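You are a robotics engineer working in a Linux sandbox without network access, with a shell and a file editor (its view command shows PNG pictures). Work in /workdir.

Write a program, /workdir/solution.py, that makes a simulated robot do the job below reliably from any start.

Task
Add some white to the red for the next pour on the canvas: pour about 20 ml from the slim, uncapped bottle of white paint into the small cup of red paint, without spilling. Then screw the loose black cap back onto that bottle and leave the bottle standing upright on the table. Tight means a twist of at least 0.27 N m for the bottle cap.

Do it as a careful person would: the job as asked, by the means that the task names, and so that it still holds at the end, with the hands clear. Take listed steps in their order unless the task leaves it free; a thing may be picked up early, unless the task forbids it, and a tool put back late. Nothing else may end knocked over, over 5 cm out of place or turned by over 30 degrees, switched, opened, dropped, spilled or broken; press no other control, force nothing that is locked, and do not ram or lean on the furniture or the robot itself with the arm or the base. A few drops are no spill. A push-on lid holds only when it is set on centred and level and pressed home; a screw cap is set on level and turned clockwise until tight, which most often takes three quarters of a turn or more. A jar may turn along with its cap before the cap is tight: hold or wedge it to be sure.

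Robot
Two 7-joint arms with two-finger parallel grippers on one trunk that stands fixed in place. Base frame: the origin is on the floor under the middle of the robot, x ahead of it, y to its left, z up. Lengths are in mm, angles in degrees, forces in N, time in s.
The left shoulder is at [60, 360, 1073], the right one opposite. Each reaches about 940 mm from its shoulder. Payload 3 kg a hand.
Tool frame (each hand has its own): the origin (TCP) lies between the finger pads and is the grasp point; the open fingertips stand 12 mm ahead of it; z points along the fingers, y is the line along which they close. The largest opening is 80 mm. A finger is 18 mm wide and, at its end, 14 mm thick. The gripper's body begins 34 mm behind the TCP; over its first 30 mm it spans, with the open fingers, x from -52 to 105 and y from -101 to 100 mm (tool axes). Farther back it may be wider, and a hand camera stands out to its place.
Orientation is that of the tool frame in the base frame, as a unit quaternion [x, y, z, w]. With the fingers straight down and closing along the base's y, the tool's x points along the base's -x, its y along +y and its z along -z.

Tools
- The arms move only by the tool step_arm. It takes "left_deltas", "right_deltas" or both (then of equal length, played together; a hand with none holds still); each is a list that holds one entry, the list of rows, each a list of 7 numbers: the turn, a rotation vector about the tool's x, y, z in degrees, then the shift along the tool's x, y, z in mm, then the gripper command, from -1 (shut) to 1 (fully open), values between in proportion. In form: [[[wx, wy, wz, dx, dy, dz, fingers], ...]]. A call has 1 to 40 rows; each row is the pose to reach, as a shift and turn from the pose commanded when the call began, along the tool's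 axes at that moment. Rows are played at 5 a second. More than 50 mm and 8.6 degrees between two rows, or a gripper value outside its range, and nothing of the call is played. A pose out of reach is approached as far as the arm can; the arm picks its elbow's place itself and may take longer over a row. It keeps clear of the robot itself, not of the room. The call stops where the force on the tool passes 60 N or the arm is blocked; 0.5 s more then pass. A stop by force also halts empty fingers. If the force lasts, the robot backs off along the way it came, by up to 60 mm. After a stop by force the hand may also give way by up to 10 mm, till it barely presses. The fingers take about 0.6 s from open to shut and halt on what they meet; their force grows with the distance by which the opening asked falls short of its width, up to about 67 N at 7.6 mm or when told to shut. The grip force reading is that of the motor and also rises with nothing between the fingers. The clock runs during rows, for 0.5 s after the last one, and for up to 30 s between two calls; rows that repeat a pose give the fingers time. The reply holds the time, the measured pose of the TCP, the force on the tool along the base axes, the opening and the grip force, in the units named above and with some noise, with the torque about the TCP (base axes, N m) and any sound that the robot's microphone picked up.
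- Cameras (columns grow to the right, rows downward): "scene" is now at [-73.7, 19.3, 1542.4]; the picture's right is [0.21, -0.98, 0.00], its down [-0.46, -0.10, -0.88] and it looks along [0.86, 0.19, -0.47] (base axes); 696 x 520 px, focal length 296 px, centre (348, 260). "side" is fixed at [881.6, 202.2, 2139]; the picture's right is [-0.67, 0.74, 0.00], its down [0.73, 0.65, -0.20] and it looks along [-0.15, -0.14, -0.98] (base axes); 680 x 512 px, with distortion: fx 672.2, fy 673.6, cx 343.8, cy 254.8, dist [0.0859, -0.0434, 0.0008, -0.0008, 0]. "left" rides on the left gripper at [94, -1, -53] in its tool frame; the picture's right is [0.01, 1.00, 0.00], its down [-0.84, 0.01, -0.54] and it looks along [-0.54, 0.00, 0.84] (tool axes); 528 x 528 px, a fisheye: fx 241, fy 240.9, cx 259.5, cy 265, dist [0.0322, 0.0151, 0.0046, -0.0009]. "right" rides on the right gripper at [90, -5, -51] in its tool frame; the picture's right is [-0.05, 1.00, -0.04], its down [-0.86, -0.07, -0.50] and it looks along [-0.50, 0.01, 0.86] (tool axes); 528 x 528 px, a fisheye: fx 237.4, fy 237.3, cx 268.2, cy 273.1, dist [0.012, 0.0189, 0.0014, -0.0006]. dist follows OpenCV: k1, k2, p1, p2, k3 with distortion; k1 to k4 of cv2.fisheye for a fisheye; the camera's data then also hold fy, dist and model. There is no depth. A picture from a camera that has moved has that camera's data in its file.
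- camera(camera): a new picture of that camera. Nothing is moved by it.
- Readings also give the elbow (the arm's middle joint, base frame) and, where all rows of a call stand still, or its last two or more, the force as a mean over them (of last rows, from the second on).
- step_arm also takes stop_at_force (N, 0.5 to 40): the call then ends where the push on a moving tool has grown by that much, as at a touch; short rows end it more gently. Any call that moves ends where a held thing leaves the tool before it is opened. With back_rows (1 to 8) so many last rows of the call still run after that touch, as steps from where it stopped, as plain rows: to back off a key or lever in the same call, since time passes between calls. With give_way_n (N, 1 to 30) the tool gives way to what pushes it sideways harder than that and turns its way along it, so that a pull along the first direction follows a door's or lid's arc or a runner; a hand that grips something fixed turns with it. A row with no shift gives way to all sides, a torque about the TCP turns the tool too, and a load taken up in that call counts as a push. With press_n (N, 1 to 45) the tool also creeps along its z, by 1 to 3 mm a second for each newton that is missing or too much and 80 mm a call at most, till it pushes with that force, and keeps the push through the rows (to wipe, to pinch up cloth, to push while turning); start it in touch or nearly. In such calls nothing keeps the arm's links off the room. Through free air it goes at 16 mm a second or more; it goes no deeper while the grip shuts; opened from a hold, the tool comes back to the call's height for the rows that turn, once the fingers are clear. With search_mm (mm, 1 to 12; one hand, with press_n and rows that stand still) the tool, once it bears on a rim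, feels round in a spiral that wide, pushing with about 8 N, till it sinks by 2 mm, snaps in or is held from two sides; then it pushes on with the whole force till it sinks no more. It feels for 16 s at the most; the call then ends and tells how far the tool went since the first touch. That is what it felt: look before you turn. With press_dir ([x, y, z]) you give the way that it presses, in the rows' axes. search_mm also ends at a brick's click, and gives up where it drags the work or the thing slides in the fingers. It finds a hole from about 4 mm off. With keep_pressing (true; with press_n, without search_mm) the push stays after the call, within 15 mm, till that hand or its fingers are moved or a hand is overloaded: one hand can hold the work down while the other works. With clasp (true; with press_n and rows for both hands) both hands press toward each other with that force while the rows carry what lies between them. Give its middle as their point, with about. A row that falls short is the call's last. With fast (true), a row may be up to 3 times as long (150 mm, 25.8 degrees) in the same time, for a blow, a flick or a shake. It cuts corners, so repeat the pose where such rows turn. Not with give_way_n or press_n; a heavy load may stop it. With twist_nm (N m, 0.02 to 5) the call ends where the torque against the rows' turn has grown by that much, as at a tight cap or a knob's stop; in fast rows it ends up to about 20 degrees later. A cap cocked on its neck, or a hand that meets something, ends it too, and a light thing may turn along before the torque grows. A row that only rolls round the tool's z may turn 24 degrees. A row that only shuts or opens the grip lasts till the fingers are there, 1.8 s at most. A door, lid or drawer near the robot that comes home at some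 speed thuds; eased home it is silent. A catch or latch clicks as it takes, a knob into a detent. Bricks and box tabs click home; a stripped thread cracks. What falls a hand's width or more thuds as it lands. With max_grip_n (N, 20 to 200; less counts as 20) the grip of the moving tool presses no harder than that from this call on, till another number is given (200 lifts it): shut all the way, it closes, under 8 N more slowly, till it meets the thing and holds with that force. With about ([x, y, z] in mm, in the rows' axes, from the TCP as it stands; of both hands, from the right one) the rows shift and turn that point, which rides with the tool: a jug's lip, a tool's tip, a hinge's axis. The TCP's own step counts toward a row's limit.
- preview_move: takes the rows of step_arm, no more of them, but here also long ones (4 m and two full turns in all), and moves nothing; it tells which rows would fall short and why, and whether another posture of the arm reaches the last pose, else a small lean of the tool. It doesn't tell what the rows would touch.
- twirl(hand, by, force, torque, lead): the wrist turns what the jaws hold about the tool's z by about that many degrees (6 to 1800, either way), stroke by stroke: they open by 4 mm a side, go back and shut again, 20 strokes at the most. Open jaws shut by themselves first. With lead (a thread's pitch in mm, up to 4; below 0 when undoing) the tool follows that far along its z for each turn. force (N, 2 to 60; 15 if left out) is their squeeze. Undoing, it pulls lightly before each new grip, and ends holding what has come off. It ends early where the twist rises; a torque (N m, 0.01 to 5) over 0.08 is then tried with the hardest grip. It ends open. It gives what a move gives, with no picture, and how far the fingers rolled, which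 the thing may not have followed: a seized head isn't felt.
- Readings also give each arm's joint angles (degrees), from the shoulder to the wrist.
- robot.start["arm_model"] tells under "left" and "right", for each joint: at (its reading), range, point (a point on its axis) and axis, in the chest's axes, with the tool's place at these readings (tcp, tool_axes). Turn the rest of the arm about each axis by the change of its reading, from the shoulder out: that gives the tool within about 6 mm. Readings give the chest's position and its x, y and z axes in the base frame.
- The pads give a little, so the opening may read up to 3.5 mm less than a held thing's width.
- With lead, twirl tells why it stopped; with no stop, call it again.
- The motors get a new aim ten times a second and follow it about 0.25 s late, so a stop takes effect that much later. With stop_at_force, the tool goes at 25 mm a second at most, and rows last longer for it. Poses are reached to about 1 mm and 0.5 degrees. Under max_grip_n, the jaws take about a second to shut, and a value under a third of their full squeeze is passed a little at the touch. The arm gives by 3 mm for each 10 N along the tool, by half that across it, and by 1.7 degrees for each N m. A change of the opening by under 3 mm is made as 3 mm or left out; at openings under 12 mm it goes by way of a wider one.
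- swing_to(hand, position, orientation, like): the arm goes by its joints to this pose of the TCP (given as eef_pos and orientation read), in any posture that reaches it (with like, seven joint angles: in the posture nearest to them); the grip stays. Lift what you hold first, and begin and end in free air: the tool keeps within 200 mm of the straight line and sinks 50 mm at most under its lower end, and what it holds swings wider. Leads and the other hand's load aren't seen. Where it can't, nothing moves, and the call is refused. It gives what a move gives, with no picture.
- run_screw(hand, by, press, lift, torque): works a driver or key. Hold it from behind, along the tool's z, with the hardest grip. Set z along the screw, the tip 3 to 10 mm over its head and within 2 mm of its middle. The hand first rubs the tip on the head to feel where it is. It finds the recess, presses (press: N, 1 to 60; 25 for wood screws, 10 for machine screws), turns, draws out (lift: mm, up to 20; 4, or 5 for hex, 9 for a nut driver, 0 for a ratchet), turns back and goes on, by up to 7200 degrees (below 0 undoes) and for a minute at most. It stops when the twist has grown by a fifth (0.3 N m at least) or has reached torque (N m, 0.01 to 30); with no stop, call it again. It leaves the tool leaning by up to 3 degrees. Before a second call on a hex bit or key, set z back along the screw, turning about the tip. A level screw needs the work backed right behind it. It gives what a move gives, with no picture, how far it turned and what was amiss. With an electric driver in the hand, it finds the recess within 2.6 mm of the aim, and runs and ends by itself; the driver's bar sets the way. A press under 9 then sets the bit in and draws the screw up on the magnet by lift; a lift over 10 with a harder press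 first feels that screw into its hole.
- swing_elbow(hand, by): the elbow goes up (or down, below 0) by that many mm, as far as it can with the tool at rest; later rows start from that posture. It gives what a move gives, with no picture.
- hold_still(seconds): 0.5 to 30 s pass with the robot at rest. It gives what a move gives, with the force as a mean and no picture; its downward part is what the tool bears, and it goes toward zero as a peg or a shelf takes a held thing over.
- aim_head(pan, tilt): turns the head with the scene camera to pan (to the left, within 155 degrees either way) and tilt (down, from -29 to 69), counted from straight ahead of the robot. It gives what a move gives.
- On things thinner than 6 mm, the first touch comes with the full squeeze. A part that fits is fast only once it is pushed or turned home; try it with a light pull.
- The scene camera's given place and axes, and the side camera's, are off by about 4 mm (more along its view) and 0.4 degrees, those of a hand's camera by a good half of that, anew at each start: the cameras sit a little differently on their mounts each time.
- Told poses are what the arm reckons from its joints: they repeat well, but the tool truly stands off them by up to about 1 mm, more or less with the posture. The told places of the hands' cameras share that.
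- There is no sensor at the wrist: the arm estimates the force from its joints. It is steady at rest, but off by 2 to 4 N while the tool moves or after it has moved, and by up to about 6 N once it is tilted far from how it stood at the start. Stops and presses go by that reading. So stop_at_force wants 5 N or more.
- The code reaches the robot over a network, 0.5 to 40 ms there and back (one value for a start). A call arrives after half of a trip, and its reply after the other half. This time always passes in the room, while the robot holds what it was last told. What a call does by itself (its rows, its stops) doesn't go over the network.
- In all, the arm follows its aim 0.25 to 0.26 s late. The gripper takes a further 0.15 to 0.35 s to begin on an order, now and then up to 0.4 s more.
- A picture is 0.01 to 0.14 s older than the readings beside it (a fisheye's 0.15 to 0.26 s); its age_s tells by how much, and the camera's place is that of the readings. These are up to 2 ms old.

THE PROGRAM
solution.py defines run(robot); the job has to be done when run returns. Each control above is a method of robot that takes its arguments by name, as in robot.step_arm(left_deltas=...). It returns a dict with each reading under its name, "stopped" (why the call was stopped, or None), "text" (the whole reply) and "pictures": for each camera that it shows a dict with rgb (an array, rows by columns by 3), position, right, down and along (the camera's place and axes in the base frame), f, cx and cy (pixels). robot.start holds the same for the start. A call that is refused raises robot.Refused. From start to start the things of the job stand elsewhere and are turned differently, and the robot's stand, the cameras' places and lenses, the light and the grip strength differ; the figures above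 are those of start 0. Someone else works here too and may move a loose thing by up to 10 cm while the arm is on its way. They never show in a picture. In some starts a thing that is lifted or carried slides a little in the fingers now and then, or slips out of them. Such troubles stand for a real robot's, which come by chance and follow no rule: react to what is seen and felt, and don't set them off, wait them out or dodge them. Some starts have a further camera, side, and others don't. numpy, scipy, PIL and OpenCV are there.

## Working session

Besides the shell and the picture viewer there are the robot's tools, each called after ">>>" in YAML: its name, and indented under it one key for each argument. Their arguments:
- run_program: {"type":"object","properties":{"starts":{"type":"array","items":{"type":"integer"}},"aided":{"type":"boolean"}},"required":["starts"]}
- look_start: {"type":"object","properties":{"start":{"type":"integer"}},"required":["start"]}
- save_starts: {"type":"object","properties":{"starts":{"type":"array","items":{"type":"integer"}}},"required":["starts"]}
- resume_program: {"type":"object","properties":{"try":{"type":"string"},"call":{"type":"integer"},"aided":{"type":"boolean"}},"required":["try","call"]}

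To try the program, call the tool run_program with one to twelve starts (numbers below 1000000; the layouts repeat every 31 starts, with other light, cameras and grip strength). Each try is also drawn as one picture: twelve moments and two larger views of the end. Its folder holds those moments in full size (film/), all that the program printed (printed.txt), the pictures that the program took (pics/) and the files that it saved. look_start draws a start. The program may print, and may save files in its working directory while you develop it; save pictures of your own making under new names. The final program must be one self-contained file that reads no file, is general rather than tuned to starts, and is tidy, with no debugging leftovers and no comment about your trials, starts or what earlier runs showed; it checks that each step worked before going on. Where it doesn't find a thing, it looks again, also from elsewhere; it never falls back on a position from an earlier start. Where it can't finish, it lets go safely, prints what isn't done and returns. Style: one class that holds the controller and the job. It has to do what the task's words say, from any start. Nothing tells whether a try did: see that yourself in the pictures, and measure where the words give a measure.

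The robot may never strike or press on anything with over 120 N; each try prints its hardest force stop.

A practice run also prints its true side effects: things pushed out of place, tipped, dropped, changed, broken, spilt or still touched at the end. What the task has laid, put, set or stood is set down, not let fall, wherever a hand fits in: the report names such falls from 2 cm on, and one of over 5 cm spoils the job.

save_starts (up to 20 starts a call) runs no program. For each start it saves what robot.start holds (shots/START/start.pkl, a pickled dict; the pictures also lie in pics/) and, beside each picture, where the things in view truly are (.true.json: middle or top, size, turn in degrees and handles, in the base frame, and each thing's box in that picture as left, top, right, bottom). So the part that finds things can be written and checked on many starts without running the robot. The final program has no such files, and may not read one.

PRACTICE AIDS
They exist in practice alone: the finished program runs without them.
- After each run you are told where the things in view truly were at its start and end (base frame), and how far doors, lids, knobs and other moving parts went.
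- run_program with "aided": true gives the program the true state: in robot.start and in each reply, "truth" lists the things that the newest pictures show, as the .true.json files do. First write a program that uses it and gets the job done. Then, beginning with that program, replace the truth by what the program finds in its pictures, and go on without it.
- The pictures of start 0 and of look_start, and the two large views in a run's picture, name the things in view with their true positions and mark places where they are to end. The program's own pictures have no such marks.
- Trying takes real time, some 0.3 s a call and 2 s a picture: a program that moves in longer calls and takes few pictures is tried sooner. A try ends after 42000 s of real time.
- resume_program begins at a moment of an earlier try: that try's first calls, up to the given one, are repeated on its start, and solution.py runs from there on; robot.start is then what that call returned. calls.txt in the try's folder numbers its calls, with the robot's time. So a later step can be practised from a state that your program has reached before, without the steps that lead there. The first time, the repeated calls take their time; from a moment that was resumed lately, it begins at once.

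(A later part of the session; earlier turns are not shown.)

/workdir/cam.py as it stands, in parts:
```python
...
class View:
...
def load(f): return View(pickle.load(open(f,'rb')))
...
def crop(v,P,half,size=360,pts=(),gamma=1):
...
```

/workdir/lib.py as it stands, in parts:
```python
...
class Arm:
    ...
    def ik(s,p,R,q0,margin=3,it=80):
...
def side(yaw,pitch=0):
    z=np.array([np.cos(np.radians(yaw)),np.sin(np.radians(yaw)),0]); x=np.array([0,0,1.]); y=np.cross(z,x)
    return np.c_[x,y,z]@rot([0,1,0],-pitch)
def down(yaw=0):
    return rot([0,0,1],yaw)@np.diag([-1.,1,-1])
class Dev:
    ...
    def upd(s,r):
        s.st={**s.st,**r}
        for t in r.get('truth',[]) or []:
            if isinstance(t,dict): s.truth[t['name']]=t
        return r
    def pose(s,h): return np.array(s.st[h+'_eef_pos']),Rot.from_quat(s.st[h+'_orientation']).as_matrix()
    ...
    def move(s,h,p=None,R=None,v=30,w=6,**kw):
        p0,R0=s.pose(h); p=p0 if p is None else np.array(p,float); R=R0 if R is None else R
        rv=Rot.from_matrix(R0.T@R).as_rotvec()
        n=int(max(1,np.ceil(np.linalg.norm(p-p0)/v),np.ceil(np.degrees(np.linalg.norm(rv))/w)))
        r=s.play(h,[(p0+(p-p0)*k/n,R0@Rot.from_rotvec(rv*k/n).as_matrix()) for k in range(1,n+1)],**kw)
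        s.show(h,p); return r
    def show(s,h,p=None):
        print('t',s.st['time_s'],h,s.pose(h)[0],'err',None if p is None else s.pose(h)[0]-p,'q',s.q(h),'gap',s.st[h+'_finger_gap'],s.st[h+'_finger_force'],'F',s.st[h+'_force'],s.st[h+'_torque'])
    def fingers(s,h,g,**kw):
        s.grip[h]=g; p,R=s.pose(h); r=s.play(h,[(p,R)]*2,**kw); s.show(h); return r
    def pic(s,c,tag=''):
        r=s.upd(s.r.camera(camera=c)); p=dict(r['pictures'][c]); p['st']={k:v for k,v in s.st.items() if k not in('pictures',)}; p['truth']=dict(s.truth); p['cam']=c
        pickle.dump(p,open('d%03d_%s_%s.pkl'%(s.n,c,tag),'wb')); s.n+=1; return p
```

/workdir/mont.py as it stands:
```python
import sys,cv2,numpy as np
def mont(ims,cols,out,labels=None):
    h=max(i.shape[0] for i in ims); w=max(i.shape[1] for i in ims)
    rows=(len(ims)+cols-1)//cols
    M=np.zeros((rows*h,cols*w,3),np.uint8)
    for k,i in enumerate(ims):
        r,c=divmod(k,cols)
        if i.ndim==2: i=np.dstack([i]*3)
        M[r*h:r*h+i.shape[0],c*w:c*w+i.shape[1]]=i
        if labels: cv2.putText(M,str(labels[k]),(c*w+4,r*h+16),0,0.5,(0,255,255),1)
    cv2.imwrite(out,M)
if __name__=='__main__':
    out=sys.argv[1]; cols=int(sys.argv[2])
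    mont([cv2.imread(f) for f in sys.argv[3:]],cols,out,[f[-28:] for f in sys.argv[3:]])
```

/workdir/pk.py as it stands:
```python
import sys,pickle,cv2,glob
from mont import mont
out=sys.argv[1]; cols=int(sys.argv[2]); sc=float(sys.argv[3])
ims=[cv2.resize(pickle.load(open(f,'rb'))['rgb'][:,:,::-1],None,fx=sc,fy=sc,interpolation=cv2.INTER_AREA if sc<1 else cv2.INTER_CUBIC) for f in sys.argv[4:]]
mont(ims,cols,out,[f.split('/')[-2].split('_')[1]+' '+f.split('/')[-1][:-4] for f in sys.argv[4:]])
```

View /workdir/v/a.png

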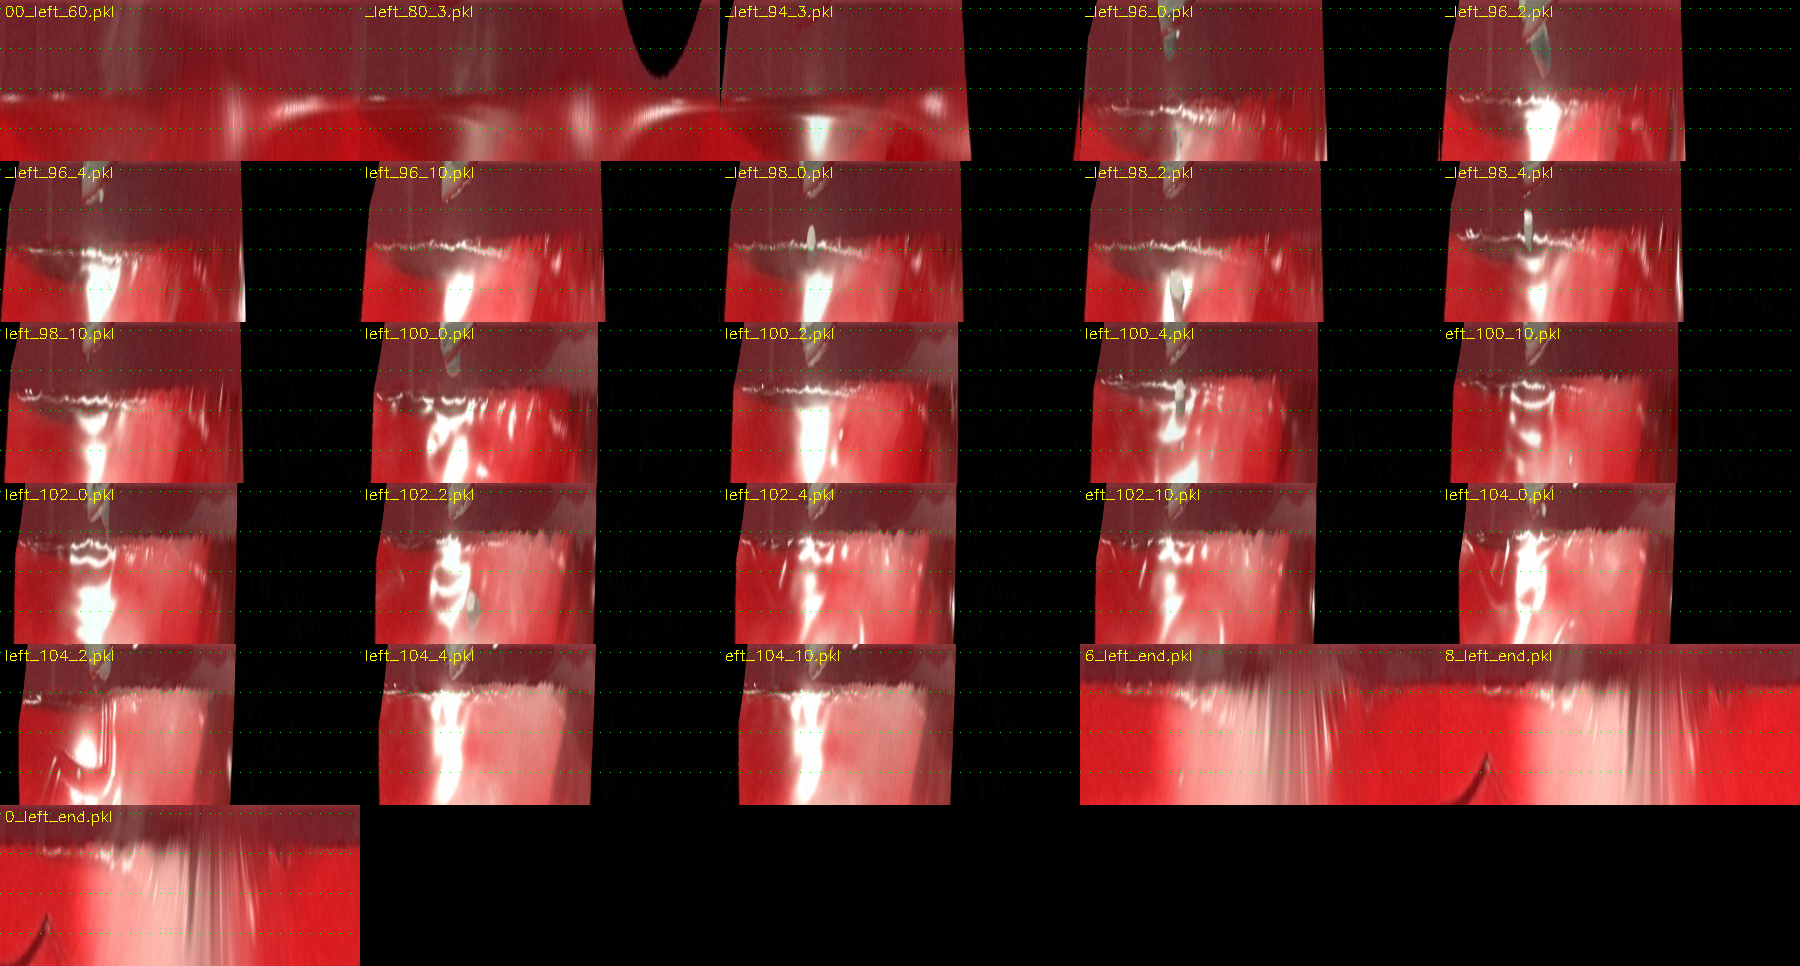

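```bash
cd /workdir; cat > e5.py <<'E'
def extra(r): return [l for l in r['text'].split('\n') if not l.startswith(('left_','right_','chest','head','time'))]
def run(robot):
    d=Dev(robot); T=d.truth
    def tr(tag): print(tag,[(T[n]['centre'],T[n]['yaw'],T[n]['tilt']) for n in('white paint bottle','red paint cup','bottle cap') if n in T])
    d.upd(robot.aim_head(pan=5,tilt=40))
    d.move('right',[600,-230,1080],down(0),v=45); d.move('left',[600,270,1100],down(0),v=45)
    for c in('scene','left','right'): d.pic(c,'survey')
    tr('survey')
    z=T['red paint cup']['foot_top_z'][0]
    rad=lambda c:np.degrees(np.arctan2(c[1]-360,c[0]-60))
    d.move('right',[520,-380,1150],v=45)
    b=np.array(T['white paint bottle']['centre'])
    R=side(rad(b)+32); g=np.r_[b[:2],z+62]; pre=g-R[:,2]*90; up=pre+[0,0,150]
    q=d.arm['left'].ik(up,R,[30,45,0,100,-135,55,-10])
    r=d.upd(robot.swing_to(hand='left',position=list(up),orientation=list(Rot.from_matrix(R).as_quat()),like=list(q)))
    d.pic('left','up'); tr('up')
    b=np.array(T['white paint bottle']['centre']); g=np.r_[b[:2],z+62]; pre=g-R[:,2]*90
    d.move('left',pre,R); d.pic('left','pre'); tr('pre')
    d.move('left',g,R,v=15); d.fingers('left',-1); d.pic('left','held'); tr('held')
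    d.move('left',g+[0,0,20],R,v=15)
    S=np.array([700,0,z+62.]); R=side(5)
    d.move('left',S+[0,0,20],R,v=25)
    r=d.move('left',S+[0,0,-4],R,v=5,stop_at_force=6); print(extra(r))
    d.pic('left','set'); tr('set')
    k=np.array(T['bottle cap']['centre']); Rr=down(0)
    d.move('right',[k[0],k[1]-60,z+260],Rr,v=45); d.pic('right','far'); tr('far')
    k=np.array(T['bottle cap']['centre']); Rr=down(70)
    d.move('right',[k[0],k[1],z+100],Rr); d.pic('right','mid'); tr('mid')
    k=np.array(T['bottle cap']['centre']); d.grip['right']=.4
    d.move('right',[k[0],k[1],z+40],Rr); d.pic('right','near'); tr('near')
    r=d.move('right',[k[0],k[1],z+5],Rr,v=4,stop_at_force=6); print(extra(r))
    d.move('right',[k[0],k[1],z+16],Rr); d.fingers('right',-1,max_grip_n=30); d.pic('right','held')
    d.move('right',[k[0],k[1],z+200],Rr); d.pic('right','lifted'); tr('lifted')
    b=np.array(T['white paint bottle']['centre']); Rr=down(45)
    d.move('right',[b[0],b[1],z+200],Rr)
    d.move('right',[b[0],b[1],z+176],Rr); d.pic('right','over'); d.pic('left','over'); tr('over')
    p,_=d.pose('right')
    r=d.move('right',[b[0],b[1],z+150],Rr,v=2,stop_at_force=6); print(extra(r)); d.pic('left','touch'); d.pic('right','touch'); tr('touch')
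    r=d.upd(robot.twirl(hand='right',by=720,force=20,torque=0.4,lead=3)); print(extra(r),r['stopped']); d.show('right'); d.pic('left','tw'); tr('tw')
    d.fingers('right',.3); d.move('right',d.pose('right')[0]+[0,0,80])
    d.fingers('left',1); d.move('left',S-R[:,2]*90+[0,0,3]); d.pic('left','end'); tr('end')
E
cat lib.py e5.py > solution.py
```

```text
(no output)
```

>>> run_program:
  starts: [22,9,1,5]
  aided: true

```text
start 22: the program ran to its end; ended at 72 s after 44 calls; force stops 0; side effects: none; picture: runs/008_start22/film.png
truly, at the start (base frame, mm): white paint bottle middle [799.0, 94.0, 874.0], turned -133.0 degrees; red paint cup middle [776.0, 346.0, 824.0], turned 155.0 degrees; bottle cap middle [780.0, -131.0, 805.0], turned -71.0 degrees
truly, at the end (base frame, mm): white paint bottle middle [696.0, -13.0, 874.0], turned -163.0 degrees; red paint cup middle [776.0, 346.0, 824.0], turned 155.0 degrees; bottle cap middle [696.0, -13.0, 946.0], turned -27.0 degrees; scale tare button middle [945.0, -186.0, 817.0], slid to -0.0 (shut 0.0, open 2.0); blue-tipped stir stick middle [1027.0, 93.0, 843.0], turned 117.0 degrees; green-tipped stir stick middle [995.0, 174.0, 845.0], turned 124.0 degrees; green paint cup middle [1008.0, 155.0, 824.0], turned -78.0 degrees; blue paint cup middle [1037.0, 74.0, 824.0], turned -139.0 degrees; scale middle [1043.0, -157.0, 806.0], turned -106.0 degrees
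truly, parts that move: scale tare button slides from 0 (shut) to 2 (open) mm: -0 at the start, -0 to -0 on the way, -0 at the end; spray bottle trigger turns from 0 (shut) to 20 (open) degrees: -0 at the start, -0 to -0 on the way, -0 at the end
46.5] gap 29.8 25.0 F [-0.2, 0.3, -1.3] [-0.15, -0.11, -0.2]
t 33.9 right [ 779.3 -131.7  996.5] err [-0.7 -0.7 -0.5] q [  8.7  43.9  14.   65.4  -9.8  71.8 -48. ] gap 29.8 25.0 F [-0.1, 1.0, -1.5] [-0.22, 0.02, -0.22]
lifted [([698.0, 0.0, 874.0], -140.0, 0), ([776.0, 346.0, 824.0], 155.0, 0), ([779.0, -132.0, 989.0], -71.0, 1)]
t 35.6 right [697.7  -1.3 996.1] err [-0.3 -1.3 -0.9] q [ 20.7  37.8  12.2  75.2  -8.4  67.6 -12. ] gap 29.8 25.6 F [0.5, -1.2, -0.3] [0.04, 0.0, -0.06]
t 36.3 right [697.7   1.4 973.7] err [-0.3  1.4  0.7] q [ 20.9  39.5  12.   75.7  -8.3  65.8 -11. ] gap 29.8 25.3 F [0.8, -1.0, -0.1] [0.01, 0.13, 0.03]
over [([698.0, 0.0, 874.0], -140.0, 0), ([776.0, 346.0, 824.0], 155.0, 0), ([697.0, 1.0, 966.0], -96.0, 0)]
STOP stopped in row 12 (right hand): the force on the tool changed by as much as was asked; the commanded pose now lies on the row's line, as far along as the tool got
t 39.4 right [698.3   0.7 956.8] err [0.3 0.7 9.8] q [ 20.9  40.4  11.8  76.7  -8.6  63.9 -11. ] gap 29.8 25.6 F [-0.3, 0.1, 1.4] [-0.16, -0.08, -0.05]
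["right joints allow a turn about the tool's z of: [140.0, -210.0]", "stopped in row 12 (right hand): the force on the tool changed by as much as was asked; the commanded pose now lies on the row's line, as far along as the tool got"]
touch [([698.0, 0.0, 874.0], -140.0, 0), ([776.0, 346.0, 824.0], 155.0, 0), ([698.0, 0.0, 949.0], -96.0, 0)]
['fingers rolled: 259.0', 'strokes: 4', 'stopped: the twist at the wrist rose to the torque asked for'] the twist at the wrist rose to the torque asked for
t 67.8 right [698.4   0.4 954.6] err None q [27.5 40.   2.5 76.9 -1.4 63.5 41.7] gap 46.9 0.1 F [-0.2, 0.0, 0.1] [-0.24, -0.05, -0.19]
tw [([698.0, 0.0, 874.0], -140.0, 0), ([776.0, 346.0, 824.0], 155.0, 0), ([698.0, 0.0, 946.0], -5.0, 0)]
t 68.9 right [698.4   0.4 954.6] err None q [27.5 40.   2.5 76.9 -1.4 63.5 41.7] gap 51.9 0.0 F [0.0, 0.2, 0.3] [-0.26, -0.05, -0.18]
t 70.0 right [ 698.1   -0.1 1034.3] err [-0.3 -0.5 -0.3] q [27.5 36.6  2.7 70.7 -1.3 73.  41.6] gap 51.9 0.2 F [0.5, -1.4, -0.2] [0.06, 0.08, -0.17]
t 71.3 left [699.8  -0.3 859.1] err None q [  39.4   46.7   -0.8  102.8 -131.5   68.2  -22. ] gap 80.0 0.1 F [-0.4, -2.4, 2.4] [0.29, 0.35, 0.19]
t 72.5 left [611.   -7.3 862.5] err [0.7 0.5 0.5] q [  44.7   39.4    1.6  116.9 -126.8   76.   -19.5] gap 80.0 0.0 F [2.7, -3.1, 1.2] [0.09, 0.14, 0.17]
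end [([696.0, -13.0, 874.0], -163.0, 0), ([776.0, 346.0, 824.0], 155.0, 0), ([696.0, -13.0, 946.0], -27.0, 0)]

start 9: the program ran to its end; ended at 72 s after 44 calls; force stops 0; side effects: none; picture: runs/008_start9/film.png
truly, at the start (base frame, mm): white paint bottle middle [826.0, -55.0, 880.0], turned 169.0 degrees; red paint cup middle [770.0, 282.0, 830.0], turned 130.0 degrees; bottle cap middle [752.0, -156.0, 811.0], turned -141.0 degrees
truly, at the end (base frame, mm): white paint bottle middle [700.0, 0.0, 880.0], turned 170.0 degrees; red paint cup middle [770.0, 282.0, 830.0], turned 130.0 degrees; bottle cap middle [700.0, 0.0, 952.0], turned -74.0 degrees; green-tipped stir stick middle [942.0, 57.0, 851.0], turned 79.0 degrees; green paint cup middle [938.0, 34.0, 830.0], turned -123.0 degrees; scale tare button middle [914.0, -198.0, 822.0], slid to -0.0 (shut 0.0, open 2.0); scale middle [992.0, -132.0, 812.0], turned -82.0 degrees; blue-tipped stir stick middle [1042.0, 91.0, 849.0], turned 111.0 degrees; blue paint cup middle [1050.0, 71.0, 830.0], turned -144.0 degrees
truly, parts that move: scale tare button slides from 0 (shut) to 2 (open) mm: -0 at the start, -0 to -0 on the way, -0 at the end; spray bottle trigger turns from 0 (shut) to 20 (open) degrees: -0 at the start, -0 to -0 on the way, -0 at the end
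-46.4] gap 29.8 25.9 F [-0.8, -0.8, -1.0] [0.1, 0.13, -0.05]
t 32.8 right [ 752.5 -155.9 1003.2] err [0.5 0.1 0.2] q [  4.9  36.   15.8  77.8 -10.   67.8 -48.1] gap 29.8 26.2 F [0.1, -1.9, -2.2] [0.08, 0.15, 0.04]
lifted [([700.0, 0.0, 880.0], 170.0, 0), ([770.0, 282.0, 830.0], 130.0, 0), ([752.0, -156.0, 996.0], -141.0, 0)]
t 34.8 right [ 699.6    0.2 1003.7] err [-0.4  0.2  0.7] q [ 19.5  38.3  14.   73.8  -9.2  68.9 -11.6] gap 29.8 26.1 F [-0.4, -1.1, -1.0] [-0.01, 0.06, -0.02]
t 35.5 right [700.1  -0.8 979. ] err [ 0.1 -0.8  0. ] q [ 19.5  39.4  13.7  75.6  -9.4  66.  -11. ] gap 29.8 26.5 F [0.9, -3.1, 1.5] [0.31, 0.2, 0.0]
over [([699.0, 0.0, 880.0], 170.0, 0), ([770.0, 282.0, 830.0], 130.0, 0), ([699.0, -1.0, 972.0], -166.0, 0)]
STOP stopped in row 13 (right hand): the force on the tool changed by as much as was asked; the commanded pose now lies on the row's line, as far along as the tool got
t 38.6 right [700.   -0.2 961.8] err [ 0.  -0.2  8.8] q [ 19.7  40.3  13.4  76.6  -9.7  64.1 -10.2] gap 29.8 26.7 F [0.3, -1.6, 0.9] [0.03, -0.13, -0.08]
["right joints allow a turn about the tool's z of: [140.0, -210.0]", "stopped in row 13 (right hand): the force on the tool changed by as much as was asked; the commanded pose now lies on the row's line, as far along as the tool got"]
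touch [([699.0, 0.0, 880.0], 170.0, 0), ([770.0, 282.0, 830.0], 130.0, 0), ([699.0, 0.0, 955.0], -166.0, 0)]
['fingers rolled: 266.0', 'strokes: 4', 'stopped: the twist at the wrist rose to the torque asked for'] the twist at the wrist rose to the torque asked for
t 67.0 right [700.   -0.8 959.6] err None q [26.5 39.6  3.8 77.  -3.  63.3 39.1] gap 46.2 0.1 F [-0.3, -0.6, 1.0] [0.06, 0.25, 0.05]
tw [([700.0, 0.0, 880.0], 170.0, 0), ([770.0, 282.0, 830.0], 130.0, 0), ([699.0, 0.0, 952.0], -74.0, 0)]
t 68.3 right [700.   -0.8 959.6] err None q [26.5 39.6  3.8 77.  -3.  63.3 39.1] gap 52.2 0.1 F [-0.2, -0.6, 1.0] [0.07, 0.26, 0.06]
t 69.5 right [ 700.1   -1.3 1039.5] err [ 0.1 -0.5 -0.1] q [26.6 36.3  4.  70.6 -2.7 72.9 38.9] gap 52.2 0.0 F [-1.7, 0.0, -0.1] [-0.08, 0.08, -0.06]
t 70.8 left [700.1  -0.8 863.5] err None q [  41.1   46.2   -2.6  103.  -130.9   67.4  -21.3] gap 79.4 0.1 F [0.9, -1.1, -0.3] [0.24, -0.29, 0.14]
t 72.2 left [609.4  -8.4 868.5] err [-0.9 -0.6  0.5] q [  46.5   38.7   -0.1  117.2 -126.1   75.3  -19. ] gap 79.4 0.0 F [1.1, -1.7, -0.5] [0.18, -0.31, 0.14]
end [([700.0, 0.0, 880.0], 170.0, 0), ([770.0, 282.0, 830.0], 130.0, 0), ([700.0, 0.0, 952.0], -74.0, 0)]

start 1: the program ran to its end; ended at 81 s after 44 calls; force stops 0; side effects: none; picture: runs/008_start1/film.png
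truly, at the start (base frame, mm): white paint bottle middle [742.0, -71.0, 885.0], turned -102.0 degrees; red paint cup middle [703.0, 223.0, 835.0], turned 44.0 degrees; bottle cap middle [755.0, -220.0, 816.0], turned -73.0 degrees; scale tare button middle [890.0, -234.0, 827.0], slid to -0.0 (shut 0.0, open 2.0)
truly, at the end (base frame, mm): white paint bottle middle [701.0, 3.0, 885.0], turned -97.0 degrees; red paint cup middle [703.0, 223.0, 835.0], turned 44.0 degrees; bottle cap middle [701.0, 3.0, 957.0], turned -5.0 degrees; green-tipped stir stick middle [931.0, 44.0, 856.0], turned 110.0 degrees; green paint cup middle [939.0, 21.0, 835.0], turned -92.0 degrees; scale tare button middle [890.0, -234.0, 827.0], slid to -0.0 (shut 0.0, open 2.0); blue-tipped stir stick middle [1022.0, -37.0, 854.0], turned -173.0 degrees; blue paint cup middle [1044.0, -34.0, 835.0], turned -69.0 degrees; scale middle [991.0, -252.0, 817.0], turned -133.0 degrees
truly, parts that move: scale tare button slides from 0 (shut) to 2 (open) mm: -0 at the start, -0 to -0 on the way, -0 at the end; spray bottle trigger turns from 0 (shut) to 20 (open) degrees: -0 at the start, -0 to -0 on the way, -0 at the end
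.6 -11.9  46.7 -51.7] gap 29.8 28.3 F [-0.7, 0.0, -0.5] [0.14, -0.07, 0.06]
t 31.7 right [ 755.4 -220.3 1007.5] err [ 0.4 -0.3 -0.5] q [  0.1  32.9  14.7  82.   -8.4  66.4 -54.3] gap 29.8 28.7 F [-0.1, 1.7, -0.7] [0.02, 0.2, 0.08]
lifted [([701.0, 0.0, 885.0], -96.0, 0), ([703.0, 223.0, 835.0], 44.0, 0), ([755.0, -220.0, 1000.0], -73.0, 1)]
t 33.9 right [ 702.     0.1 1007.6] err [ 1.   0.1 -0.4] q [ 19.9  38.6  13.6  72.5  -9.1  69.8 -11.3] gap 29.8 28.9 F [-0.7, 1.1, -0.1] [-0.02, 0.03, 0.14]
t 34.6 right [700.7  -0.3 984.4] err [-0.3 -0.3  0.4] q [ 19.7  39.2  13.5  74.9  -9.3  66.8 -11.1] gap 29.8 28.6 F [-0.5, 1.0, -0.5] [-0.01, 0.0, 0.1]
over [([701.0, 0.0, 885.0], -96.0, 0), ([703.0, 223.0, 835.0], 44.0, 0), ([701.0, 0.0, 977.0], -98.0, 0)]
STOP stopped in row 12 (right hand): the force on the tool changed by as much as was asked; the commanded pose now lies on the row's line, as far along as the tool got
t 37.6 right [701.2   0.1 967.1] err [0.2 0.1 9.1] q [ 19.8  40.2  13.3  75.8  -9.6  64.9 -11. ] gap 29.8 28.4 F [-1.0, -0.6, 0.6] [0.15, 0.04, 0.0]
["right joints allow a turn about the tool's z of: [140.0, -210.0]", "stopped in row 12 (right hand): the force on the tool changed by as much as was asked; the commanded pose now lies on the row's line, as far along as the tool got"]
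touch [([701.0, 0.0, 885.0], -96.0, 0), ([703.0, 223.0, 835.0], 44.0, 0), ([702.0, 0.0, 960.0], -98.0, 0)]
['fingers rolled: 252.0', 'strokes: 5', 'stopped: the twist at the wrist rose to the torque asked for'] the twist at the wrist rose to the torque asked for
t 76.0 right [700.9   0.7 964.6] err None q [26.4 39.8  4.2 75.9 -3.3 64.4 36.5] gap 46.5 0.1 F [-1.6, 0.5, 0.8] [0.15, 0.05, -0.09]
tw [([702.0, 0.0, 885.0], -97.0, 0), ([703.0, 223.0, 835.0], 44.0, 0), ([702.0, 1.0, 957.0], -5.0, 0)]
t 77.4 right [700.9   0.7 964.6] err None q [26.4 39.8  4.2 75.9 -3.3 64.4 36.5] gap 51.4 0.1 F [-1.7, 0.5, 0.8] [0.15, 0.05, -0.08]
t 78.5 right [ 700.6    0.2 1044.5] err [-0.3 -0.5 -0.1] q [26.4 36.7  4.4 69.2 -3.  74.2 36.2] gap 51.4 0.1 F [-0.9, 0.5, -0.5] [0.06, 0.03, -0.01]
t 80.0 left [700.7   0.2 870.2] err None q [  40.2   45.2   -1.8  103.5 -131.2   67.2  -22. ] gap 80.0 0.0 F [-2.9, 3.7, 2.6] [-0.15, 0.24, -0.08]
t 81.4 left [610.4  -8.  873.4] err [ 0.1 -0.2  0.4] q [  45.6   37.9    0.7  117.6 -126.4   75.2  -19.7] gap 80.0 0.0 F [-3.5, 3.4, 2.8] [-0.39, 0.18, 0.04]
end [([701.0, 3.0, 885.0], -97.0, 0), ([703.0, 223.0, 835.0], 44.0, 0), ([701.0, 3.0, 957.0], -5.0, 0)]

start 5: the program ran to its end; ended at 71 s after 44 calls; force stops 0; side effects: none; picture: runs/008_start5/film.png
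truly, at the start (base frame, mm): white paint bottle middle [677.0, 175.0, 883.0], turned 106.0 degrees; red paint cup middle [873.0, 321.0, 833.0], turned -35.0 degrees; bottle cap middle [767.0, -137.0, 815.0], turned -107.0 degrees
truly, at the end (base frame, mm): white paint bottle middle [699.0, 1.0, 883.0], turned 96.0 degrees; red paint cup middle [873.0, 321.0, 833.0], turned -35.0 degrees; bottle cap middle [699.0, 1.0, 955.0], turned -41.0 degrees; green-tipped stir stick middle [944.0, 59.0, 855.0], turned 93.0 degrees; green paint cup middle [946.0, 35.0, 833.0], turned -109.0 degrees; scale tare button middle [911.0, -168.0, 826.0], slid to -0.0 (shut 0.0, open 2.0); scale middle [1005.0, -128.0, 816.0], turned -100.0 degrees; blue-tipped stir stick middle [1060.0, 33.0, 852.0], turned -164.0 degrees; blue paint cup middle [1081.0, 39.0, 833.0], turned -60.0 degrees
truly, parts that move: scale tare button slides from 0 (shut) to 2 (open) mm: -0 at the start, -0 to -0 on the way, -0 at the end; spray bottle trigger turns from 0 (shut) to 20 (open) degrees: -0 at the start, -0 to -0 on the way, -0 at the end; orange pot lid turns from 0 (shut) to 130 (open) degrees: -0 at the start, -0 to -0 on the way, -0 at the end
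 -48.2] gap 29.5 30.0 F [0.1, -0.2, 0.6] [-0.11, -0.08, 0.0]
t 33.1 right [ 766.9 -137.9 1007. ] err [-0.1 -0.9  0. ] q [ 10.5  39.6  10.2  70.4  -6.9  70.6 -49.3] gap 29.5 29.8 F [-0.5, -1.3, -1.2] [0.16, -0.12, -0.04]
lifted [([700.0, 0.0, 883.0], 96.0, 0), ([873.0, 321.0, 833.0], -35.0, 0), ([767.0, -138.0, 999.0], -107.0, 0)]
t 34.9 right [ 702.     0.3 1008.4] err [2.  0.3 1.4] q [ 23.4  38.1   8.5  72.6  -5.6  69.5 -12.7] gap 29.5 29.9 F [-1.1, -1.4, 0.1] [0.09, -0.29, 0.0]
t 35.6 right [699.7   1.  982.2] err [-0.3  1.  -0.8] q [ 23.3  38.8   8.5  75.2  -5.7  66.2 -12.5] gap 29.5 29.8 F [-0.8, -0.7, 0.3] [0.03, -0.21, 0.06]
over [([700.0, 0.0, 883.0], 96.0, 0), ([873.0, 321.0, 833.0], -35.0, 0), ([700.0, 1.0, 975.0], -132.0, 0)]
STOP stopped in row 11 (right hand): the force on the tool changed by as much as was asked; the commanded pose now lies on the row's line, as far along as the tool got
t 38.5 right [699.5   0.4 966.1] err [-0.5  0.4  9.1] q [ 23.3  39.7   8.5  76.2  -5.8  64.6 -12.5] gap 29.5 29.9 F [-0.6, -0.4, 2.0] [0.03, -0.24, 0.05]
["right joints allow a turn about the tool's z of: [140.0, -210.0]", "stopped in row 11 (right hand): the force on the tool changed by as much as was asked; the commanded pose now lies on the row's line, as far along as the tool got"]
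touch [([700.0, 0.0, 883.0], 96.0, 0), ([873.0, 321.0, 833.0], -35.0, 0), ([700.0, 0.0, 958.0], -132.0, 0)]
['fingers rolled: 259.0', 'strokes: 4', 'stopped: the twist at the wrist rose to the torque asked for'] the twist at the wrist rose to the torque asked for
t 65.9 right [700.    0.5 963.2] err None q [27.4 40.1  2.7 75.5 -1.5 65.  28.4] gap 46.0 0.0 F [-0.2, -0.3, -0.4] [-0.01, -0.13, 0.09]
tw [([700.0, 0.0, 883.0], 96.0, 0), ([873.0, 321.0, 833.0], -35.0, 0), ([700.0, 0.0, 955.0], -41.0, 0)]
t 67.0 right [700.    0.5 963.2] err None q [27.4 40.1  2.7 75.5 -1.5 65.  28.4] gap 52.0 0.1 F [-0.1, 0.0, -0.4] [-0.04, -0.13, 0.1]
t 68.1 right [ 700.4    0.3 1043.2] err [ 0.4 -0.2  0. ] q [27.4 37.2  2.8 68.5 -1.4 74.9 28.3] gap 52.0 0.0 F [-0.7, -0.2, -0.4] [0.01, -0.22, 0.08]
t 69.7 left [699.8   0.2 868.9] err None q [  38.3   45.4    0.4  103.7 -132.3   68.5  -22.6] gap 80.0 0.0 F [-1.8, -1.6, 4.2] [0.11, 0.55, 0.02]
t 70.9 left [610.8  -8.3 871.9] err [ 0.5 -0.5 -0.1] q [  43.4   38.3    2.9  117.5 -127.4   76.4  -20.2] gap 80.0 0.1 F [-0.6, -4.7, 3.8] [0.11, 0.44, 0.43]
end [([699.0, 1.0, 883.0], 96.0, 0), ([873.0, 321.0, 833.0], -35.0, 0), ([699.0, 1.0, 955.0], -41.0, 0)]
```

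```bash
cd /workdir; for r in runs/008*; do ls -la --time-style=full-iso $r/d* | cut -c30- | awk '{print substr($3,1,8)}' | sed -n '1p;$p' | tr '\n' ' '; echo; done; grep -n -A3 "^near" runs/008_start9/printed.txt | cut -c1-170;  grep -A4 "^held" runs/008_start22/printed.txt | cut -c1-170; ls runs/008_start22/; python3 pk.py v/a.png 4 0.9 runs/008_start22/d00{7,8,9}* runs/008_start22/d01*
```

```text
00:57:51 00:59:49 
00:57:50 00:59:25 
00:57:51 00:59:26 
00:57:51 00:59:33 
22:near [([700.0, 0.0, 880.0], 170.0, 0), ([770.0, 282.0, 830.0], 130.0, 0), ([752.0, -156.0, 811.0], -141.0, 0)]
23-STOP stopped in row 9 (right hand): the force on the tool changed by as much as was asked; the commanded pose now lies on the row's line, as far along as the tool got
24-t 27.6 right [ 752.2 -156.8  816.1] err [ 0.2 -0.8  8.1] q [  6.1  49.9  13.1  82.7 -13.5  48.9 -46.1] gap 56.0 0.5 F [0.1, -0.6, 1.3] [0.01, 0.19, 0.04]
25-["right joints allow a turn about the tool's z of: [190.0, -180.0]", "stopped in row 9 (right hand): the force on the tool changed by as much as was asked; the command
held [([798.0, 95.0, 874.0], -133.0, 0), ([776.0, 346.0, 824.0], 155.0, 0), ([780.0, -131.0, 805.0], -71.0, 0)]
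t 14.6 left [799.1  93.5 878.9] err [ 0.1 -0.5 -0.1] q [  30.5   50.2   -4.    92.1 -132.1   60.3  -24.7] gap 51.3 41.2 F [-0.5, -1.7, -1.7] [0.24, -0.03, 0.06]
t 16.5 left [699.3   0.9 879. ] err [-0.7  0.9  0. ] q [  39.2   43.7   -0.8  104.6 -131.9   67.1  -22.7] gap 51.3 41.6 F [0.8, -1.8, -1.1] [0.14, 0.19, 0.13]
STOP stopped in row 5 (left hand): the force on the tool changed by as much as was asked; the commanded pose now lies on the row's line, as far along as the tool got
t 18.3 left [700.2  -0.4 859.1] err [ 0.2 -0.4  4.1] q [  39.3   46.6   -0.8  102.9 -132.2   67.9  -21.8] gap 51.3 41.8 F [0.9, -3.0, 2.4] [0.16, 0.35, 0.23]
calls.txt
d000_scene_survey.pkl
d001_left_survey.pkl
d002_right_survey.pkl
d003_left_up.pkl
d004_left_pre.pkl
d005_left_held.pkl
d006_left_set.pkl
d007_right_far.pkl
d008_right_mid.pkl
d009_right_near.pkl
d010_right_held.pkl
d011_right_lifted.pkl
d012_right_over.pkl
d013_left_over.pkl
d014_left_touch.pkl
d015_right_touch.pkl
d016_left_tw.pkl
d017_left_end.pkl
film
film.png
pics
printed.txt
solution.py
```

View /workdir/v/a.png

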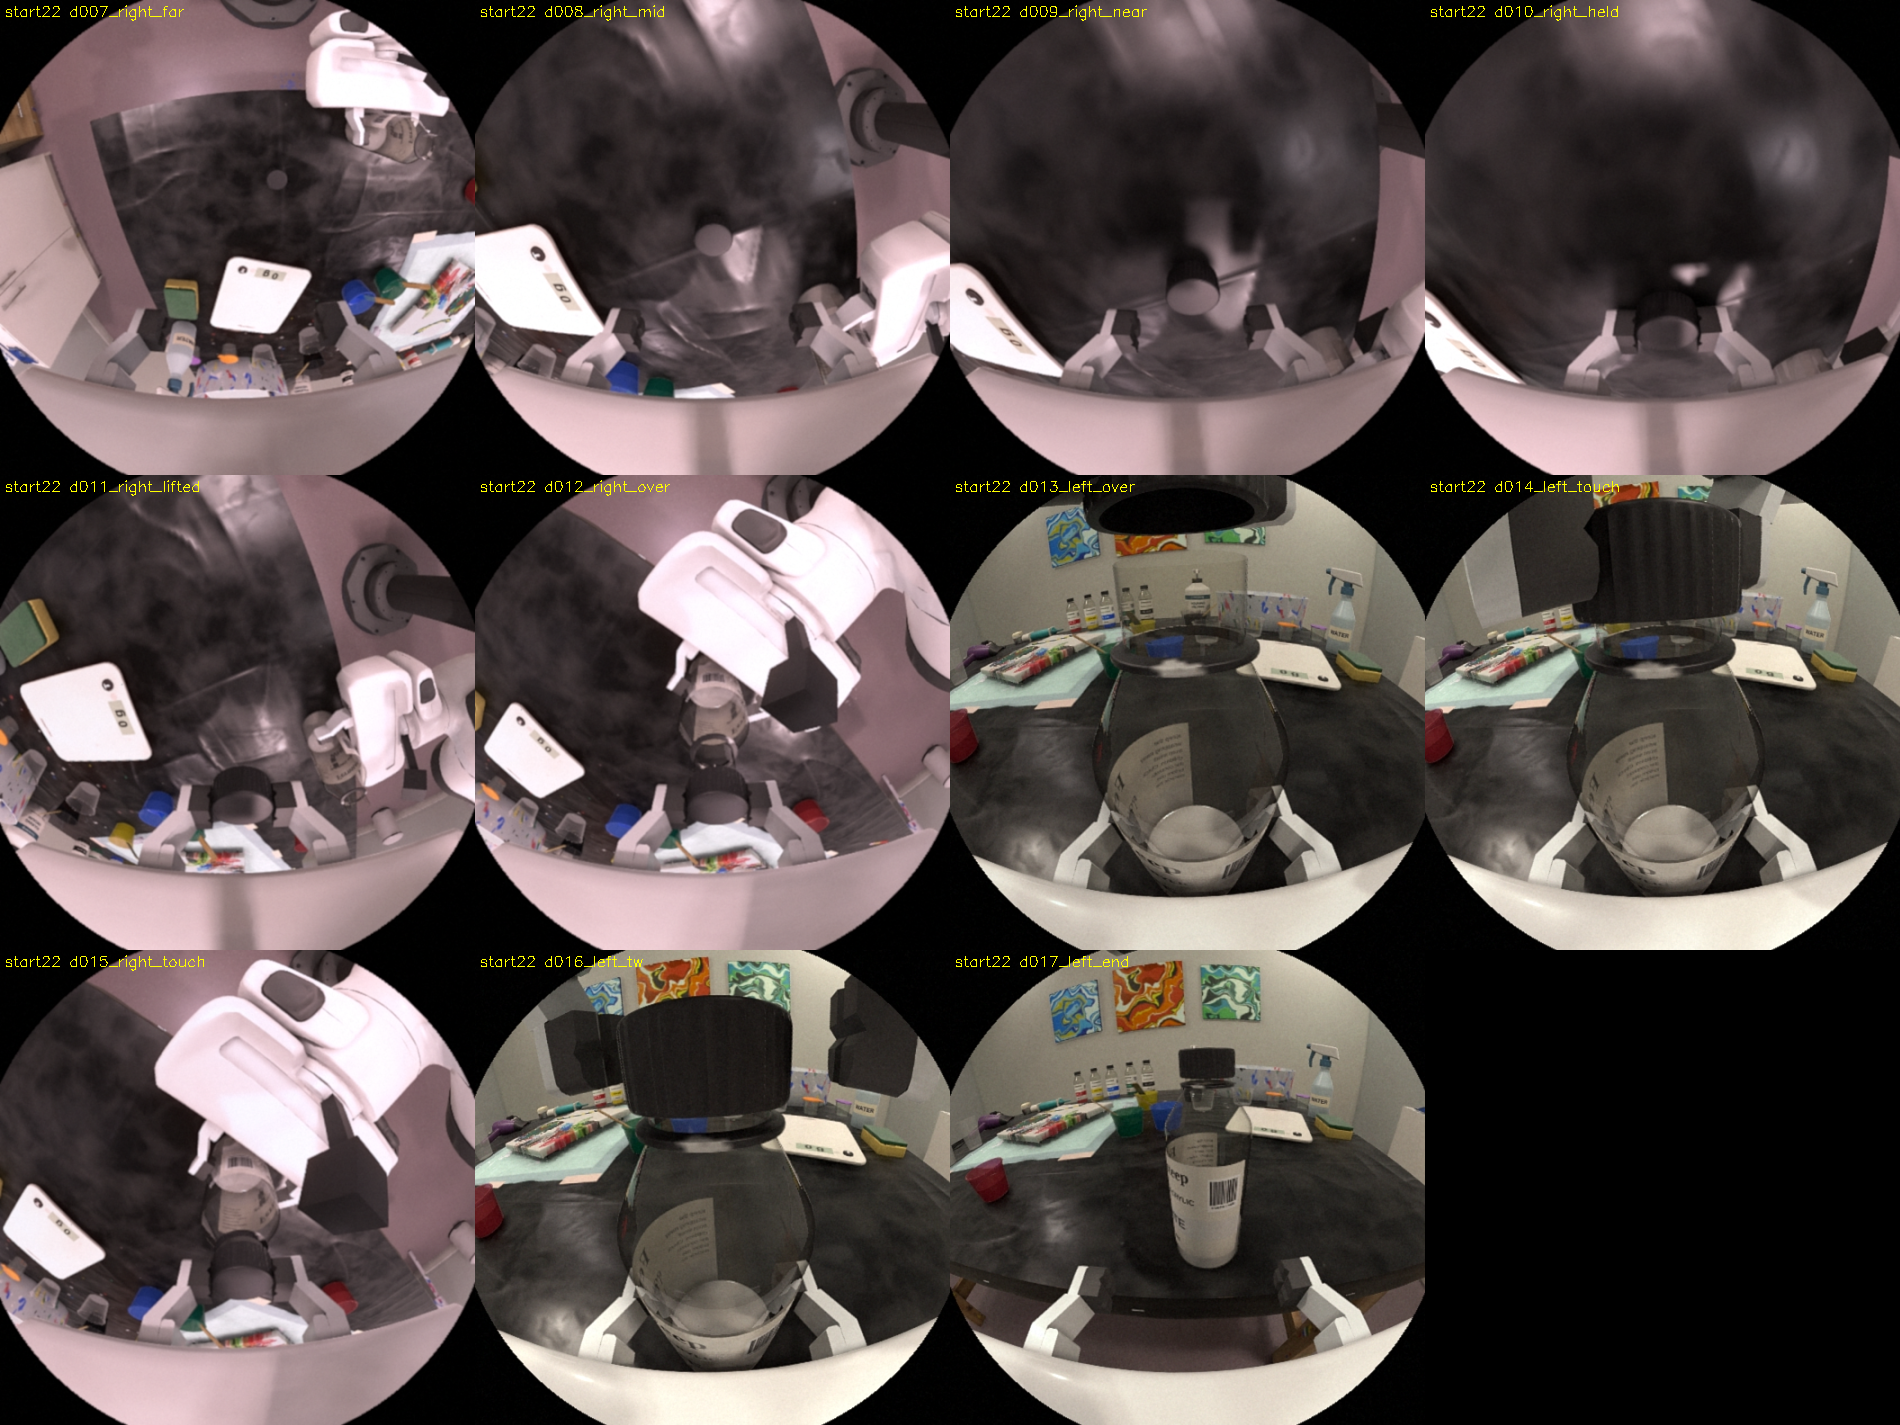

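```bash
cd /workdir; cat >> cam.py <<'E'
from scipy.spatial.transform import Rotation as Rot
def toolview(p,st,h):
    R=Rot.from_quat(st[h+'_orientation']).as_matrix(); t=np.array(st[h+'_eef_pos'])
    q=dict(p); q['position']=R.T@(np.array(p['position'])-t)
    for k in('right','down','along'): q[k]=R.T@np.array(p[k])
    return View(q)
def samp(im,uv): return cv2.remap(im,uv[...,0].astype(np.float32),uv[...,1].astype(np.float32),cv2.INTER_LINEAR)
E
cat > t.py <<'E'
from cam import *; from mont import mont; import os
np.set_printoptions(precision=2,suppress=True,linewidth=200)
ims=[];P=[]
for i in sorted(int(d) for d in os.listdir('shots')):
    s=pickle.load(open(f'shots/{i}/start.pkl','rb'))
    for h in('left','right'):
        v=toolview(s['pictures'][h],s,h); P.append(np.r_[v.pos,v.R[2],v.f[0],v.c])
        if i in(1,2,5) and h=='right' or i in (6,) and h=='left':
            for sg in(-1,1):
                pts=[np.array([[x,sg*y,12] for x in(9,-9) for y in np.arange(40,54.1,.5)]),np.array([[9,sg*40,z] for z in np.arange(-10,12,.5)])]
                ims.append(crop(v,[9,sg*56,-10],65,480,pts,.7))
P=np.array(P); print(P.mean(0),P.std(0),P.min(0),P.max(0),sep='\n')
mont(ims,4,'v/a.png')
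E
python3 t.py
```

```text
[ 87.01   0.1  -50.61  -0.55  -0.01   0.83 232.36 263.52 265.62]
[ 3.08  3.39  2.04  0.04  0.04  0.03 10.22  7.53  6.93]
[ 81.3   -6.4  -54.2   -0.63  -0.07   0.77 211.1  248.2  248.2 ]
[ 93.9    6.2  -46.8   -0.49   0.07   0.87 257.5  279.8  279.8 ]
```

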